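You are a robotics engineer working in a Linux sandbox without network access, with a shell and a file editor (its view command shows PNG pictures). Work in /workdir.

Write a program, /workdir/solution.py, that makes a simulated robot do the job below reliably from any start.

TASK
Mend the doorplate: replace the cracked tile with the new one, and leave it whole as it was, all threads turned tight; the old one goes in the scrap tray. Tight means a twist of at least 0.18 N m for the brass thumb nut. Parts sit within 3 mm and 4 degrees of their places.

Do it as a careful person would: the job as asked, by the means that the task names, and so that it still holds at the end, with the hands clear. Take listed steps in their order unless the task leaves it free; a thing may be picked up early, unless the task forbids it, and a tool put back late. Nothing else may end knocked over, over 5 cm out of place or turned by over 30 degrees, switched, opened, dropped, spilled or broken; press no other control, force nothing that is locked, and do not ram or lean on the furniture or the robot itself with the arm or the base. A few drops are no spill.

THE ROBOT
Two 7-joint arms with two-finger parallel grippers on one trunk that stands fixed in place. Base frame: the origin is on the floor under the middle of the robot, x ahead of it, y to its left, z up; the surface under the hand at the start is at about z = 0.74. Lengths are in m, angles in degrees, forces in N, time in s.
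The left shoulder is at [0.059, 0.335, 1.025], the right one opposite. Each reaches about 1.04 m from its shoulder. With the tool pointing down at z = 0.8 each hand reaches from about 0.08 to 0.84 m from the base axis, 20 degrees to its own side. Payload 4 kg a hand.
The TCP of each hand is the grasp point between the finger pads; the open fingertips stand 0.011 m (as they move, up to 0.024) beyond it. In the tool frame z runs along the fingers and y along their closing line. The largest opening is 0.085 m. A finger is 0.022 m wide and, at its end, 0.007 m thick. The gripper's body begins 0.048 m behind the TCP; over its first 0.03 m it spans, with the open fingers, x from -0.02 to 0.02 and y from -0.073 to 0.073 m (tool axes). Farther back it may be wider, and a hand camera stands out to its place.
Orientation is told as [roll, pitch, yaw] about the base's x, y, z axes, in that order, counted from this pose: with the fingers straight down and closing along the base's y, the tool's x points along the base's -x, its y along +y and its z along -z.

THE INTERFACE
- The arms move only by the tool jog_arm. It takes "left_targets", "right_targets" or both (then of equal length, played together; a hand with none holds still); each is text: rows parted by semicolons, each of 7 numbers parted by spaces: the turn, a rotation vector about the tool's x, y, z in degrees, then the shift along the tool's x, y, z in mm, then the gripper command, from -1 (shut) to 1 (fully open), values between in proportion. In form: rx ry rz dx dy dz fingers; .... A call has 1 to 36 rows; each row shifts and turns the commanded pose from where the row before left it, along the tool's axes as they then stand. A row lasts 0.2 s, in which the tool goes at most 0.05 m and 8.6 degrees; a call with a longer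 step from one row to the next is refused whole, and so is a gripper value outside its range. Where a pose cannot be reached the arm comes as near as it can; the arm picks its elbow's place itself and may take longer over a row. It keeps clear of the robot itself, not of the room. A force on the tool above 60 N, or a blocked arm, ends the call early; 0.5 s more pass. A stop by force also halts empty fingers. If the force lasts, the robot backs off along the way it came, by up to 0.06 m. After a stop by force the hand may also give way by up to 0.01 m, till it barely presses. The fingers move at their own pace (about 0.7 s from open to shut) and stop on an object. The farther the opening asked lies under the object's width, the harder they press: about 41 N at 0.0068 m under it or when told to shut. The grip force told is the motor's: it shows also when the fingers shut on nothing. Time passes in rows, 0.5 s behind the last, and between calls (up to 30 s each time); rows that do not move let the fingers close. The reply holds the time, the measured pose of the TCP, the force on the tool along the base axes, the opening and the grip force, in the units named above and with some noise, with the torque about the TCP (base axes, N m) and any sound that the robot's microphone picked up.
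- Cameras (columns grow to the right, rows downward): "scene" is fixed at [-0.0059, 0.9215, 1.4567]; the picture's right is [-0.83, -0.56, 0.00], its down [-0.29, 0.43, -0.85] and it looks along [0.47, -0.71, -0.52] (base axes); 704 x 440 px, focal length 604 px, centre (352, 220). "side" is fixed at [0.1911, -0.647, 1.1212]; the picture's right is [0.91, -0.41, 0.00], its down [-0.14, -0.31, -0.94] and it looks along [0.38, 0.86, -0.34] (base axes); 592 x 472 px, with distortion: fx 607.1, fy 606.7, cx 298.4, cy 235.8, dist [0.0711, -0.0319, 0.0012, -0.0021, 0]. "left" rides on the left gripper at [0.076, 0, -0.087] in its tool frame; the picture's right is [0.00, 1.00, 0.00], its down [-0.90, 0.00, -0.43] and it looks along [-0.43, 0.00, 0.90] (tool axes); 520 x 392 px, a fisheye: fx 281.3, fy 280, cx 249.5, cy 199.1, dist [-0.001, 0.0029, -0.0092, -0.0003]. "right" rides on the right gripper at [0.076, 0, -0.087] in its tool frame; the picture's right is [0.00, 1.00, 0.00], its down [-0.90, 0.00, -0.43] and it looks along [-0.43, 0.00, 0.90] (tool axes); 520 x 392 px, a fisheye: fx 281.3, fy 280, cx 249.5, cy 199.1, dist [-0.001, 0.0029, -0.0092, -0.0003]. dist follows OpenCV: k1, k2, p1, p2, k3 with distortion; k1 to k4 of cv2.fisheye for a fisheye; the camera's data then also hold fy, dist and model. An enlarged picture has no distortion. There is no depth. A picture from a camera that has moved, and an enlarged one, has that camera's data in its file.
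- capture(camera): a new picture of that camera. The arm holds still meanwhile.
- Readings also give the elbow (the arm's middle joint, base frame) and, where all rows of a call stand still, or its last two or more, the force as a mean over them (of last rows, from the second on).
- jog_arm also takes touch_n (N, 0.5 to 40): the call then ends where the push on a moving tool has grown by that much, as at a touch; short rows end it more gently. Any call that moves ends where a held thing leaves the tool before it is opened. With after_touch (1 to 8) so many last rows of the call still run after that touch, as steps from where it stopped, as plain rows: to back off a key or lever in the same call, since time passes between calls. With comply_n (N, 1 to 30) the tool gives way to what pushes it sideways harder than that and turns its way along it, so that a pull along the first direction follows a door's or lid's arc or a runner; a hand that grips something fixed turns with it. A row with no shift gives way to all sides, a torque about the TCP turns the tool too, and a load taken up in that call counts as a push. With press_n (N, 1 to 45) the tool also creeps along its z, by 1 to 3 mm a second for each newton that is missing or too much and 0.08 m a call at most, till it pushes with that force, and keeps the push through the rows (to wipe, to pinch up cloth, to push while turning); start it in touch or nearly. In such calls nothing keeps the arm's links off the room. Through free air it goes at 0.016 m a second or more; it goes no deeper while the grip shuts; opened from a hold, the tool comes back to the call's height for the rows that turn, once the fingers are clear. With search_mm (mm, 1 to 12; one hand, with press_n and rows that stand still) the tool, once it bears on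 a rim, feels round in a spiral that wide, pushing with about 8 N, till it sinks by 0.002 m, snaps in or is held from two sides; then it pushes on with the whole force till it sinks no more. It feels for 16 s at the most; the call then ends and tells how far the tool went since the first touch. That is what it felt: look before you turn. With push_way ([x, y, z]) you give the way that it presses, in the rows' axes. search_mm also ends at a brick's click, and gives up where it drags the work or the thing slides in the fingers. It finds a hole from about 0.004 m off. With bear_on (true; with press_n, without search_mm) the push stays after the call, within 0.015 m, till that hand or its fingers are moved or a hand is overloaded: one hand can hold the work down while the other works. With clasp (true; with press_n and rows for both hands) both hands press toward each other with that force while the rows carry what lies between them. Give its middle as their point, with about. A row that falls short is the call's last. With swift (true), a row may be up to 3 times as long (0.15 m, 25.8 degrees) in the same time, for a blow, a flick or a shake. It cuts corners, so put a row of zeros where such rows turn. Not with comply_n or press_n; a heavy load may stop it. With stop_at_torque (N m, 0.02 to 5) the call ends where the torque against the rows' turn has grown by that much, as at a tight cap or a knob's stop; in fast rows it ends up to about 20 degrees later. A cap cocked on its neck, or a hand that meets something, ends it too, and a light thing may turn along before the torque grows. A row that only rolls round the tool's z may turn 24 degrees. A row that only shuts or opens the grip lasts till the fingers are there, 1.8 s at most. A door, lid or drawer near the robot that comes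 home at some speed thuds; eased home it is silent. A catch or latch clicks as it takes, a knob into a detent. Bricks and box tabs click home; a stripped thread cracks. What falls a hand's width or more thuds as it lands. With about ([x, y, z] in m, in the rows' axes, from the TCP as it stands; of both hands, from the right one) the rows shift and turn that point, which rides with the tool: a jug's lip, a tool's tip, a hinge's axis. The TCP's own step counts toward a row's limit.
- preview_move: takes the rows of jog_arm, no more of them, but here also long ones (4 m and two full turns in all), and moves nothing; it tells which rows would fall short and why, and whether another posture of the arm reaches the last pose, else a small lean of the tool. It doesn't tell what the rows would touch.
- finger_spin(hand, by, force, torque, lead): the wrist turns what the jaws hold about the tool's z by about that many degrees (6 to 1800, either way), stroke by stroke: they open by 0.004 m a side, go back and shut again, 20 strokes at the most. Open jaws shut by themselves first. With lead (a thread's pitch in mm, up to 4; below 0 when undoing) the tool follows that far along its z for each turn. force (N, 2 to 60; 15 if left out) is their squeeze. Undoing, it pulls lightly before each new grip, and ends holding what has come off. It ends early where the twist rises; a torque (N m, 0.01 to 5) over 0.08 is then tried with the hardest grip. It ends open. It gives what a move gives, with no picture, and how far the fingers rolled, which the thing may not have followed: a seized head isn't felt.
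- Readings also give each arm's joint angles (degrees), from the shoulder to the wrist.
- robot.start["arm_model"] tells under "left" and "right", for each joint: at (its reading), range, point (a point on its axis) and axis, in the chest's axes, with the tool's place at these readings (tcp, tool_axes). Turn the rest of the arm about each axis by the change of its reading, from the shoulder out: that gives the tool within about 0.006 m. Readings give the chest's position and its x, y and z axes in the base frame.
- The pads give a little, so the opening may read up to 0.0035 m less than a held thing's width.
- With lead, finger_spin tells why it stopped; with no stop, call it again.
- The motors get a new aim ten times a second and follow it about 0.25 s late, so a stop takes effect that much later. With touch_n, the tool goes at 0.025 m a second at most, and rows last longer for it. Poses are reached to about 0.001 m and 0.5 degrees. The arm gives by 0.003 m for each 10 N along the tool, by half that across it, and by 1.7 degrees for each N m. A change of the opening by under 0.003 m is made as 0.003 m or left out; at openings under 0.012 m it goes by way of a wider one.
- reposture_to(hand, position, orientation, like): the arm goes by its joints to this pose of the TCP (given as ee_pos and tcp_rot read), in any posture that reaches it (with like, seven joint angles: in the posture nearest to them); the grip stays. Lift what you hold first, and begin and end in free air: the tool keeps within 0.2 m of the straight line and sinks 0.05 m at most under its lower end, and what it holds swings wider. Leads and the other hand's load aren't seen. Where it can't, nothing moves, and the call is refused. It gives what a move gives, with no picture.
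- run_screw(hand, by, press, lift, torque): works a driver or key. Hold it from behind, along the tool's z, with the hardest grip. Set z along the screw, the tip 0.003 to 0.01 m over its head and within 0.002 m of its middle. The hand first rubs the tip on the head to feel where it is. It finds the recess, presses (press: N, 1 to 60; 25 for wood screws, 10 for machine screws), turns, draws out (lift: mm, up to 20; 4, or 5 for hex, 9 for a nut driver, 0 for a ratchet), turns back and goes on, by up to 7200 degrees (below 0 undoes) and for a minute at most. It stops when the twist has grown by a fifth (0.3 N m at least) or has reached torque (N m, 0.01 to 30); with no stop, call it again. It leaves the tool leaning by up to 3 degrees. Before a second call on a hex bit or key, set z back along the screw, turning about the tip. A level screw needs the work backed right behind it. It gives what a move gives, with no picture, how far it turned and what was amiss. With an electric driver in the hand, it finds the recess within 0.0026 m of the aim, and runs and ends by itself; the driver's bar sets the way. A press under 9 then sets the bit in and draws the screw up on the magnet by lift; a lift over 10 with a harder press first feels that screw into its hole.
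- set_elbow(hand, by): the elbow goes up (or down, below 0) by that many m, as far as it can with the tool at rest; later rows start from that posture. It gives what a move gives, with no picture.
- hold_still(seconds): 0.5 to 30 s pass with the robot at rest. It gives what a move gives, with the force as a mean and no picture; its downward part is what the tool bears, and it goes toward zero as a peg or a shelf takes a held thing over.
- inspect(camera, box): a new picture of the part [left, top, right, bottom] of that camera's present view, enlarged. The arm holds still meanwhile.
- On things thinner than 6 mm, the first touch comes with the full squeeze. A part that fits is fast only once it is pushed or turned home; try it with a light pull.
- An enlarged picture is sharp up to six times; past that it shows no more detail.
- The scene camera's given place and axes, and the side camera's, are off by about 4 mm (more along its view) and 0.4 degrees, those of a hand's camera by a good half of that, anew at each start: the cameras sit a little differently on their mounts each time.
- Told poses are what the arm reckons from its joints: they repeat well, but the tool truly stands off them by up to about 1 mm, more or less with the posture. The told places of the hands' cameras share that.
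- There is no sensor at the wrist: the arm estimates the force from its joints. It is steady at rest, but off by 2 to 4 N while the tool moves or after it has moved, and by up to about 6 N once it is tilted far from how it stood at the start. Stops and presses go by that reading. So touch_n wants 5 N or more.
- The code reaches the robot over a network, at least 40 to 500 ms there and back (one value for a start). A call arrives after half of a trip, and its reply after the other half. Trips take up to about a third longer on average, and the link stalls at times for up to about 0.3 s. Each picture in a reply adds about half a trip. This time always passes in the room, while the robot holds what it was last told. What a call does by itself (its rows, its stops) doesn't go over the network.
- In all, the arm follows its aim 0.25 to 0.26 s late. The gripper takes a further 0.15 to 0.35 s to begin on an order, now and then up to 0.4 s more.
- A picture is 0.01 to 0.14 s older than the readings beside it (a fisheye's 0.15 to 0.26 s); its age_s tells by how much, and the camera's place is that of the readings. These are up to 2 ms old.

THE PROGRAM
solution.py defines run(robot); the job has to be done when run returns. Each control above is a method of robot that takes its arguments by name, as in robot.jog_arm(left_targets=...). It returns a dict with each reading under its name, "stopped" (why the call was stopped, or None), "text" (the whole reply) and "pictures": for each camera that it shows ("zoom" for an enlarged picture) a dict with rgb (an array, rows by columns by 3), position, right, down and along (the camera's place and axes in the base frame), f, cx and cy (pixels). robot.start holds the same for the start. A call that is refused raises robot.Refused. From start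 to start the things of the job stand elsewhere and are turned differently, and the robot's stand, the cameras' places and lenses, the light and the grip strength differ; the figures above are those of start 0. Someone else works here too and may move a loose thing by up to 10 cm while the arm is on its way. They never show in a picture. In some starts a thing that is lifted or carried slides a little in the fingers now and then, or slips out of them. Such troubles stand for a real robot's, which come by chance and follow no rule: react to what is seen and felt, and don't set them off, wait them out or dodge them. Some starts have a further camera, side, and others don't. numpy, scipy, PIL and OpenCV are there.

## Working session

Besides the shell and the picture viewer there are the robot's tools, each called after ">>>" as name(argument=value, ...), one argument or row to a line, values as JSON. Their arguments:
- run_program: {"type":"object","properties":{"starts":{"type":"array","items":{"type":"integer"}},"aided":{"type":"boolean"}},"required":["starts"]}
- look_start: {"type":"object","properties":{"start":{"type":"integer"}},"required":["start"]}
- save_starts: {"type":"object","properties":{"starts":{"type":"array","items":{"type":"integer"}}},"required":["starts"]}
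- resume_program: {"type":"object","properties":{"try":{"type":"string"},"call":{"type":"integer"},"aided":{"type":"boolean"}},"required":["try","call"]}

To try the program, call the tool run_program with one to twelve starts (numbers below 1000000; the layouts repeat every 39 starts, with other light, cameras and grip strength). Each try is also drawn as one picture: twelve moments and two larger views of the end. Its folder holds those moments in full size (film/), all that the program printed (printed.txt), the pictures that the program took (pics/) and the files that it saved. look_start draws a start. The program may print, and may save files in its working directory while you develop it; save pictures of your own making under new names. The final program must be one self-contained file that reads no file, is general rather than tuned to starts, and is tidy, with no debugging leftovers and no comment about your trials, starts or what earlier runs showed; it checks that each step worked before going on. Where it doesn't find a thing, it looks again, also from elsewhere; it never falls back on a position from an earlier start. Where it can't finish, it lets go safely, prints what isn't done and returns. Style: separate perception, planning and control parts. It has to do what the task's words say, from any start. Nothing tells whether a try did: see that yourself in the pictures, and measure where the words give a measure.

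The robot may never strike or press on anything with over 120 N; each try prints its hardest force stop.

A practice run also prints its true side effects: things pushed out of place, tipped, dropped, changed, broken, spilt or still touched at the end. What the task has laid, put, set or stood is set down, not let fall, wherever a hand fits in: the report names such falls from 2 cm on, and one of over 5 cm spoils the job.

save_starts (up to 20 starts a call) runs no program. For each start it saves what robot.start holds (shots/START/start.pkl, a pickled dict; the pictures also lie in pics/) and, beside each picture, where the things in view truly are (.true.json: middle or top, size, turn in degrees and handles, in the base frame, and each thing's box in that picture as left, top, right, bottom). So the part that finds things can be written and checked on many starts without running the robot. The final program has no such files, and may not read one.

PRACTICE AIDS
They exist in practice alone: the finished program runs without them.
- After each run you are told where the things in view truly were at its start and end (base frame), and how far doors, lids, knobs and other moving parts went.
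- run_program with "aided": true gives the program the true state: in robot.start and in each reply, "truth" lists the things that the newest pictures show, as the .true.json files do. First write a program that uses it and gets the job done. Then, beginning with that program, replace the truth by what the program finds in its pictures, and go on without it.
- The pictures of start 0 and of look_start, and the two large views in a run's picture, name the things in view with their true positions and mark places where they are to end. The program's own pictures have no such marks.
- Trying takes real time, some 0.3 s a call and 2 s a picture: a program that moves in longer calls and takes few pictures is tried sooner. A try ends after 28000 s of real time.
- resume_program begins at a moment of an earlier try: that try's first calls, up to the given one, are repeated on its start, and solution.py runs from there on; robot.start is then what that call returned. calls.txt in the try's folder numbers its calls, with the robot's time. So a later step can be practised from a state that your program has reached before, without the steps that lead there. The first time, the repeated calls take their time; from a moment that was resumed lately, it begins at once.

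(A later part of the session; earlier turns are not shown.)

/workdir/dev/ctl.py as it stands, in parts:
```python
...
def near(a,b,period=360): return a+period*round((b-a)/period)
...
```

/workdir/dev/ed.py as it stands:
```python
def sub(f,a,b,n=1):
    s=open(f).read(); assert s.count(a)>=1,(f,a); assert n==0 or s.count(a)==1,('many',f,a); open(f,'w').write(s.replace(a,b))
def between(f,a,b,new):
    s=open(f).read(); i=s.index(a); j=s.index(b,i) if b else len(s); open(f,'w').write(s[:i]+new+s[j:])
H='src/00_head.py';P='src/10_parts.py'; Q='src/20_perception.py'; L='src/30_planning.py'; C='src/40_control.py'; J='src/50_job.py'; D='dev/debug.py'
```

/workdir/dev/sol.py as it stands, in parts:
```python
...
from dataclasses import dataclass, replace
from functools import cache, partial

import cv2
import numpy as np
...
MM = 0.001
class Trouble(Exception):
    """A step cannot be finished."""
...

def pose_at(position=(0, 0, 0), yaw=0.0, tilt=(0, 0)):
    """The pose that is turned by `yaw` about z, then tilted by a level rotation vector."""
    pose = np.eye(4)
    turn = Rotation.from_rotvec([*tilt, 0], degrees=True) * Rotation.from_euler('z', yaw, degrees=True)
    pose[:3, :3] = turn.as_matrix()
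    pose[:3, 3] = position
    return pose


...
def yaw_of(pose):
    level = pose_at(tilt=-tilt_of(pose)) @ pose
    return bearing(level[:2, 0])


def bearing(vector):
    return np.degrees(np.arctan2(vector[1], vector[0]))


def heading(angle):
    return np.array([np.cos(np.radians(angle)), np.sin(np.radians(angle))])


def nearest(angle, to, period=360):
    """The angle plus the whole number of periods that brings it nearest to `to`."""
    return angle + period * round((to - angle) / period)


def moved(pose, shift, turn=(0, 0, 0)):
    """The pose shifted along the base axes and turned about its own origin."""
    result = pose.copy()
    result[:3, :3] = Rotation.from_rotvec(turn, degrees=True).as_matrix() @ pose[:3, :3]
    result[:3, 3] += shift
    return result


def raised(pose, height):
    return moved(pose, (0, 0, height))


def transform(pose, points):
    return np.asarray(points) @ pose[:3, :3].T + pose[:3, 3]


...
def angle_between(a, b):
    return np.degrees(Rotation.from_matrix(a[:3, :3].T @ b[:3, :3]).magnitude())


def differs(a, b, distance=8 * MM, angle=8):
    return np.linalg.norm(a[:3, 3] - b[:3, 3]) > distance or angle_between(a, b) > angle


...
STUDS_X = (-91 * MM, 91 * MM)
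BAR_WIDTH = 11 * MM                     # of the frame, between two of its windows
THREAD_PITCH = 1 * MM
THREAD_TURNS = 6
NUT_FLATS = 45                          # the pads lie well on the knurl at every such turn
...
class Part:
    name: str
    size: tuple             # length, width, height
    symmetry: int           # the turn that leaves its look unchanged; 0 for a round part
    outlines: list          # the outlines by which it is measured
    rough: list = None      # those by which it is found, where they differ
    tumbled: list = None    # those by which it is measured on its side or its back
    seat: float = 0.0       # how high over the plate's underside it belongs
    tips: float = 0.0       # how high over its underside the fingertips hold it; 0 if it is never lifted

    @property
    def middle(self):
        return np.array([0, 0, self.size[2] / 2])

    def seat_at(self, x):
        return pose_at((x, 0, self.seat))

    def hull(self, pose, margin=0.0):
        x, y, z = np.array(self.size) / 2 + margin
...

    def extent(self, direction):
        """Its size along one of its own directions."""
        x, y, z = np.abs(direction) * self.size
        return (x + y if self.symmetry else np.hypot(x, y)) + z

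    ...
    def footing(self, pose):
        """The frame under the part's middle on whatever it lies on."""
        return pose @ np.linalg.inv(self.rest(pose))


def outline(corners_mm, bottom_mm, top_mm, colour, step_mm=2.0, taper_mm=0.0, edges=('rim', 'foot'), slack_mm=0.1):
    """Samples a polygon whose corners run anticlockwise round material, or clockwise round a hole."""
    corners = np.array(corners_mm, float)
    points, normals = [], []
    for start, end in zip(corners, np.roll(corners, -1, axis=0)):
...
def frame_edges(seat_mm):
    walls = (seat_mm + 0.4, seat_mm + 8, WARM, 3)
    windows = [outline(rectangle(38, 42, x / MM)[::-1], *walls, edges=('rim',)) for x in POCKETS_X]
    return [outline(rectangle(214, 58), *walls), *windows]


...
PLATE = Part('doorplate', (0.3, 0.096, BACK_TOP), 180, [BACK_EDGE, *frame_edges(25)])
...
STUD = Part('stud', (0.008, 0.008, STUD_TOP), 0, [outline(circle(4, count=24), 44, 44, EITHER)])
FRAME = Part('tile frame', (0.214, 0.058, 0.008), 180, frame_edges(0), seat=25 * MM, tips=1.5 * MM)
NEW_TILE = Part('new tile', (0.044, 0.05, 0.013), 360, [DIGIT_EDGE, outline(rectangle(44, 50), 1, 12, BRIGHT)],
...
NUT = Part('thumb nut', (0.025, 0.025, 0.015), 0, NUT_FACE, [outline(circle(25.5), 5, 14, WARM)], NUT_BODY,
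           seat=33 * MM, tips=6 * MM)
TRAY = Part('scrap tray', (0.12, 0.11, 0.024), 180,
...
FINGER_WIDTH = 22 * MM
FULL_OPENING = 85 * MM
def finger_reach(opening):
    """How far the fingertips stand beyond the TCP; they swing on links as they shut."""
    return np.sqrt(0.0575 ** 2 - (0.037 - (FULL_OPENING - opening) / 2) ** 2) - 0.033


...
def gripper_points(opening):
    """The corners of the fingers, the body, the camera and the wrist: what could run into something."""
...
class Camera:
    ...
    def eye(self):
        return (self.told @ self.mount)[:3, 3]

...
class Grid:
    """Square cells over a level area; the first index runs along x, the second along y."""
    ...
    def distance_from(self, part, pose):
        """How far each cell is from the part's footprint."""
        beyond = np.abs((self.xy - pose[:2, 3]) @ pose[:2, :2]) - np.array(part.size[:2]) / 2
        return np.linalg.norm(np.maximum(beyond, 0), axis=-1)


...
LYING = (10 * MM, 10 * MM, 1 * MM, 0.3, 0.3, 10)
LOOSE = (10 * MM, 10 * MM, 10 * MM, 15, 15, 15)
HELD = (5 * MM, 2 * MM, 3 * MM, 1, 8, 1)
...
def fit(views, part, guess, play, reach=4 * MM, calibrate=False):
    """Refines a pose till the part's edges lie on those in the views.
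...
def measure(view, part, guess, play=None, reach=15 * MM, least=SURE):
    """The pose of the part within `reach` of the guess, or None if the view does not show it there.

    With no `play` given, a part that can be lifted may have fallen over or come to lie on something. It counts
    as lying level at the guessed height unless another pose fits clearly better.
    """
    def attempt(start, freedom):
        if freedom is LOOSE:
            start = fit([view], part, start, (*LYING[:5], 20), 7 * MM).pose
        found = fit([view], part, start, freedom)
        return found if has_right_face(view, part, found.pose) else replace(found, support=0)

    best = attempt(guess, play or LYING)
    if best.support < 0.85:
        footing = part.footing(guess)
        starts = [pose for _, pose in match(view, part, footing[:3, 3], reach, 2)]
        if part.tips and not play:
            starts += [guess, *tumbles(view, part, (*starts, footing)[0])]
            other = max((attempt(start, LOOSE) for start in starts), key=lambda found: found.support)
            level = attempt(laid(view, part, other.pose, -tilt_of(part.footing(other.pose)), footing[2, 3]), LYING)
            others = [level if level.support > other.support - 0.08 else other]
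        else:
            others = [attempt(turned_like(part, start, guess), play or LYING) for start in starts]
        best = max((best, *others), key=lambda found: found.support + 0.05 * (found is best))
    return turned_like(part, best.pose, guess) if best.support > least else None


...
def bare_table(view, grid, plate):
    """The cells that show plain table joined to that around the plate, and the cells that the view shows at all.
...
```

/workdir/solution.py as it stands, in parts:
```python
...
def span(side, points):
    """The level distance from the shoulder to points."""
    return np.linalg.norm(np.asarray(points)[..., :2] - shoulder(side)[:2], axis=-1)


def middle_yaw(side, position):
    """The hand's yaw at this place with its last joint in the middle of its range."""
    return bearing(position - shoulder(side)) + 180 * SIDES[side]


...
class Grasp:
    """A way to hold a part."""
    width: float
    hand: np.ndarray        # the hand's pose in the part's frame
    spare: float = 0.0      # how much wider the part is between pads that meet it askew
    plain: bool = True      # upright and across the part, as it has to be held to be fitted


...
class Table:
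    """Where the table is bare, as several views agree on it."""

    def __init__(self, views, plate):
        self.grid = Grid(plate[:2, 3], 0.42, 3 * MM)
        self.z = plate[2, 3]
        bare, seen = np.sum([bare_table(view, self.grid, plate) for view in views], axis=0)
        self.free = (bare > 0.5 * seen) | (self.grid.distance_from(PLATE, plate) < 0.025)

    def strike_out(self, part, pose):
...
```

```bash
cd /workdir; cat > src/30_planning.py <<'E'
# ======================================================================================
# Planning
# ======================================================================================

SIDES = {'right': -1, 'left': 1}
WRIST = 0.31                # from the TCP back to the wrist
ARM_LENGTH = 0.728          # from the shoulder to the wrist, with the elbow not quite straight
ARM_FOLDED = 0.3
UPRIGHT_REACH = 0.695       # from the shoulder to where an upright hand can both look and work
ROLL_RANGE = 180            # how far the hand turns to either side of its middle yaw
LOOK_HEIGHT = 0.055         # how far over a grasp the hand takes its last look
CARRY_HEIGHT = 0.054        # of a carried part over the table: just clear of the nuts


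def shoulder(side):
    return np.array([0.059, 0.335 * SIDES[side], 1.025])


def stretch(side, pose):
    return np.linalg.norm(transform(pose, (0, 0, WRIST)) - shoulder(side))


def span(side, points):
    """The level distance from the shoulder to points."""
    return np.linalg.norm(np.asarray(points)[..., :2] - shoulder(side)[:2], axis=-1)


def middle_yaw(side, position):
    """The hand's yaw at this place with its last joint in the middle of its range."""
    return bearing(position - shoulder(side)) + 180 * SIDES[side]


def twist_of(side, pose):
    return abs(nearest(yaw_of(pose) - middle_yaw(side, pose[:3, 3]), 0))


def backed_off(pose, distance):
    return pose @ pose_at((0, 0, distance))


def drawn_in(side, pose, distance):
    """The pose shifted towards the shoulder."""
    return moved(pose, (*(-distance * heading(bearing(pose[:3, 3] - shoulder(side)))), 0))


def within_reach(side, pose):
    while stretch(side, pose) > ARM_LENGTH:
        pose = drawn_in(side, pose, 5 * MM)
    return pose


@dataclass
class Grasp:
    """A way to hold a part."""
    width: float
    hand: np.ndarray            # the hand's pose in the part's frame
    rest: np.ndarray            # how the part lies when it is set down from this grasp
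    steps: int = 0              # how often it must be taken anew before it can be fitted
    effort: float = 0.0
    twists: tuple = (0, 180)    # those of the wrist at which the arm can make it
    spare: float = 0.0          # how much wider the part is between pads that meet it askew

    @property
    def opening(self):
        return self.width + self.spare + 10 * MM


def plain_grasp(part, turn=0):
    """Upright and across the part, as it has to be held to be fitted."""
    return Grasp(part.size[1], pose_at((0, 0, part.tips + finger_reach(part.size[1])), turn), np.eye(4))


def leaning_hand(corner, lean, width):
    """The hand that leans towards x and has the lower corners of its pads at the given point."""
    return pose_at(corner, tilt=(0, lean)) @ pose_at((-FINGER_WIDTH / 2, 0, finger_reach(width)))


def grasps(part, pose):
    """Yields the ways of taking a part that lies like this."""
    rest = part.rest(pose)
    tumbles = round(1 - rest[2, 2])
    for turn in range(0, 360, 90 if part.symmetry or tumbles == 1 else 15):
        lie = pose_at(yaw=-turn) @ rest
        base = np.linalg.inv(lie)
        length, width, height = (part.extent(axis) for axis in lie[:3, :3])
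        tips = max(2.5 * MM, height - 20 * MM) if tumbles else part.tips
        if width > FULL_OPENING:
            for x in BARS_X:
                yield Grasp(BAR_WIDTH, base @ pose_at((x, 0, tips + finger_reach(BAR_WIDTH))), rest, 1, 2)
            continue

        plain = not tumbles and width < part.size[1] + MM and width > part.size[1] - MM
        off_flats = not part.symmetry and turn % NUT_FLATS > 0
        for shift in (0, length / 4, -length / 4):
            hand = pose_at((shift, 0, tips + finger_reach(width)))
            yield Grasp(width, base @ hand, rest, 0 if plain and not shift else tumbles + 1, off_flats + bool(shift))

        for lean, skew in product(range(10, 61, 5), (0, 10, -10, 20, -20) if part.symmetry else (0,)):
            hand = pose_at(yaw=skew) @ leaning_hand((0, 0, 2.5 * MM), lean, width)
            yield Grasp(width, base @ hand, rest, tumbles + 1, 7 + lean / 10 + abs(skew), (0, 60), 0.6 * MM * abs(skew))

        # Taken at a lean of 55 and set down at one of -35, the part makes a quarter turn. The pads must
        # cover its middle and clear the table both times.
        turned = pose_at((0, 0, length / 2), tilt=(0, -90)) @ pose_at((0, 0, -height / 2)) @ lie
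        if turned[2, 2] > rest[2, 2] + 0.5:
            x = max(14.6 * MM - length / 2, 0)
            hand = leaning_hand((x, 0, max(2 * MM, height / 2 - 1.43 * x - 5 * MM)), 55, width)
            yield Grasp(width, base @ hand, turned, tumbles, 0, (55, 105))


class Table:
    """Where the table is bare, as several views agree on it."""

    def __init__(self, views, plate):
        self.grid = Grid(plate[:2, 3], 0.42, 3 * MM)
        self.z = plate[2, 3]
        bare, seen = np.sum([bare_table(view, self.grid, plate) for view in views], axis=0)
        self.free = (bare > 0.5 * seen) | (self.grid.distance_from(PLATE, plate) < 0.025)

    def strike_out(self, part, pose):
        self.free &= self.grid.distance_from(part, pose) > 0.02

    def clutter(self, points):
        """The share of the points that are not over bare table."""
        cells = np.round((points[:, :2] - self.grid.xy[0, 0]) / self.grid.cell).astype(int)
        return 1 - self.free[tuple(np.clip(cells, 0, self.grid.count - 1).T)].mean()


@dataclass
class Planner:
    """Chooses grasps and places for a part among the other things, by adding up points against each choice."""
    part: Part
    table: Table
    things: dict

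    def awkwardness(self, side, grasp, pose):
        """Counts against a grasp: a stretched arm, a twisted wrist, and things in the gripper's way."""
        hand = pose @ grasp.hand
        stretches = [stretch(side, way) for way in (hand, backed_off(hand, LOOK_HEIGHT), raised(hand, CARRY_HEIGHT))]
        twist = twist_of(side, hand)
        if min(stretches) < ARM_FOLDED or max(stretches) > ARM_LENGTH or twist != np.clip(twist, *grasp.twists):
            return np.inf
        points = transform(hand, gripper_points(grasp.opening))
        depth = max(self.table.z - points[:, 2].min(), *(thing.depth(at, points) for thing, at in self.things.items()))
        return (60 * max(max(stretches) - 0.69, 0) + (twist / 130) ** 4 + (40 + depth / MM) * (depth > 0)
                + 3 * self.table.clutter(points[points[:, 2] < self.table.z + 0.07 + hand[2, 3] - pose[2, 3]]))

    def grasp(self, wanted, pose, goal, misses):
        """The side and the grasp by which the part gets soonest into the wanted hand, ready for the goal.

        `misses` are hand poses that have failed; the like of them are tried last.
        """
        def cost(choice):
            side, grasp = choice
            hands = [pose @ grasp.hand @ pose_at(yaw=turn) for turn in (0, 180)]
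            failures = sum(not differs(hand, miss, 4 * MM, 20) for hand in hands for miss in misses)
            at_goal = (twist_of(side, goal @ grasp.hand) / 130) ** 4 if goal is not None and not grasp.steps else 0
            return (10 * grasp.steps + grasp.effort + 6 * (side != wanted) + 15 * failures + at_goal
                    + self.awkwardness(side, grasp, pose))

        choice = min(product(SIDES, grasps(self.part, pose)), key=cost)
        if cost(choice) == np.inf:
            raise Trouble(f'the {self.part.name} lies out of reach')
        return choice

    def parking(self, side, grasp, hand, wanted):
        """Where the hand, now at the given pose, should set the part down for the wanted hand to take it."""
        following = list(grasps(self.part, grasp.rest))
        following = [other for other in following if other.steps == round(1 - grasp.rest[2, 2])]

        def judge(footing):
            cost = self.awkwardness(side, grasp, footing @ grasp.rest)
            return cost if cost == np.inf else cost + min(
                self.awkwardness(wanted, other, footing @ grasp.rest) for other in following)

        yaws = yaw_of(hand) - yaw_of(grasp.rest @ grasp.hand) + np.array(sorted(range(-165, 181, 15), key=abs))
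        return self.spot(hand @ np.linalg.inv(grasp.hand), yaws, judge) @ grasp.rest

    def spot(self, near, yaws, judge):
        """The pose on bare table that is the best compromise of being near, roomy and good for the judge."""
        grid, room = self.table.grid, 0.028
        free = self.table.free & np.all([grid.distance_from(*thing) > 0 for thing in self.things.items()], axis=0)
        headroom = ndimage.distance_transform_edt(self.table.free) * grid.cell
        way = np.linalg.norm(grid.xy - near[:2, 3], axis=-1) + 3 * np.maximum(0.1 - headroom, 0)
        costs = []
        for yaw in yaws:
            stamp = Grid((0, 0), max(self.part.size) / 2 + 2 * room, grid.cell)
            stamp = np.uint8(stamp.distance_from(self.part, pose_at(yaw=yaw)) <= room)
            fits = cv2.erode(np.uint8(free), stamp, borderValue=0)
            costs.append(np.where(fits, (way + abs(yaw - yaws[0]) * 0.5 * MM) / 0.03, np.inf)[::4, ::4])
        costs = np.array(costs)
        best, best_cost = None, np.inf
        for k, i, j in zip(*np.unravel_index(np.argsort(costs, axis=None), costs.shape)):
            if costs[k, i, j] >= best_cost:
                break
            pose = pose_at([*grid.xy[4 * i, 4 * j], self.table.z], yaws[k])
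            cost = costs[k, i, j] + judge(pose)
            if cost < best_cost:
                best, best_cost = pose, cost
        if best is None:
            raise Trouble(f'there is no free place for the {self.part.name}')
        return best


E
cat > /tmp/e.py <<'E'
import sys; sys.path.insert(0,'dev')
from ed import *
sub(H,"from functools import cache, partial\n","from functools import cache, partial\nfrom itertools import product\n")
sub(H,'''    pose = np.eye(4)
    turn = Rotation.from_rotvec([*tilt, 0], degrees=True) * Rotation.from_euler('z', yaw, degrees=True)
    pose[:3, :3] = turn.as_matrix()
''','''    pose = np.eye(4)
    pose[:3, :3] = rotation((*tilt, 0)) @ rotation((0, 0, yaw))
''')
sub(H,'''def pose_at(''','''def rotation(vector):
    return cv2.Rodrigues(np.radians(vector, dtype=float))[0]


def pose_at(''')
sub(H,"Rotation.from_rotvec(turn, degrees=True).as_matrix() @","rotation(turn) @")
sub(H,"return np.degrees(Rotation.from_matrix(a[:3, :3].T @ b[:3, :3]).magnitude())","return np.degrees(np.arccos(np.clip((np.sum(a[:3, :3] * b[:3, :3]) - 1) / 2, -1, 1)))")
sub(P,"BAR_WIDTH = 11 * MM                     # of the frame, between two of its windows\n","BARS_X = (-24.5 * MM, 24.5 * MM)        # of the frame, between its windows\nBAR_WIDTH = 11 * MM\n")
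sub(P,"""    tips: float = 0.0       # how high over its underside the fingertips hold it; 0 if it is never lifted
""","""    tips: float = 0.0       # how high over its underside the fingertips hold it; 0 if it is never lifted
    aside: tuple = (0, 0)   # how far along the hand's axes it is held off to bare its seat
""")
sub(P,'''    def extent(self, direction):''','''    def depth(self, pose, points):
        """How far the deepest of the points lies inside it."""
        inside = np.array(self.size) / 2 - np.abs((points - pose[:3, 3]) @ pose[:3, :3] - self.middle)
        return inside.min(1).max()

    def extent(self, direction):''')
sub(P,'''        return pose @ np.linalg.inv(self.rest(pose))
''','''        return pose @ np.linalg.inv(self.rest(pose))

    def levelled(self, pose, z):
        """Its pose when it lies flat at height z, with the same side up."""
        footing = self.footing(pose)
        return pose_at([*footing[:2, 3], z], yaw_of(footing)) @ self.rest(pose)
''')
sub(P,"FRAME = Part('tile frame', (0.214, 0.058, 0.008), 180, frame_edges(0), seat=25 * MM, tips=1.5 * MM)","FRAME = Part('tile frame', (0.214, 0.058, 0.008), 180, frame_edges(0), seat=25 * MM, tips=1.5 * MM, aside=(0, 0.045))")
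sub(P,"           seat=33 * MM, tips=6 * MM)","           seat=33 * MM, tips=6 * MM, aside=(0.02, 0))")
sub(Q,"""        if freedom is LOOSE:
            start = fit([view], part, start, (*LYING[:5], 20), 7 * MM).pose
""","")
sub(Q,"""            starts += [guess, *tumbles(view, part, (*starts, footing)[0])]
""","""            starts += [guess] + [fit([view], part, start, TUMBLED, 7 * MM).pose
                                 for start in tumbles(view, part, (*starts, footing)[0])]
""")
sub(Q,"LOOSE = (10","TUMBLED = (10 * MM, 10 * MM, 1 * MM, 0.3, 0.3, 20)\nLOOSE = (10")
E
python3 /tmp/e.py; cat src/[0123]*.py > dev/sol.py; cd dev; python3 t11.py | grep -v "^   "
```

```text
16_start17/pics/366_zoom.png 0.9s mid [400.5  22.9 751.9] low 739.4 up[-6.9 -7.2 -0. ] foot y46 t[ 0. -0.]
16_start17/pics/375_zoom.png 0.8s mid [401.2  23.3 751.9] low 739.3 up[-6.9 -7.3 -0. ] foot y47 t[ 0. -0.]
16_start17/pics/382_zoom.png 0.8s mid [401.4  22.3 752.3] low 739.8 up[-7.  -7.1 -0. ] foot y46 t[ 0. -0.]
16_start17/pics/384_zoom.png 0.8s mid [402.7  23.6 756.3] low 743.8 up[-6.9 -7.2 -0. ] foot y46 t[ 0.1 -0.1]
```

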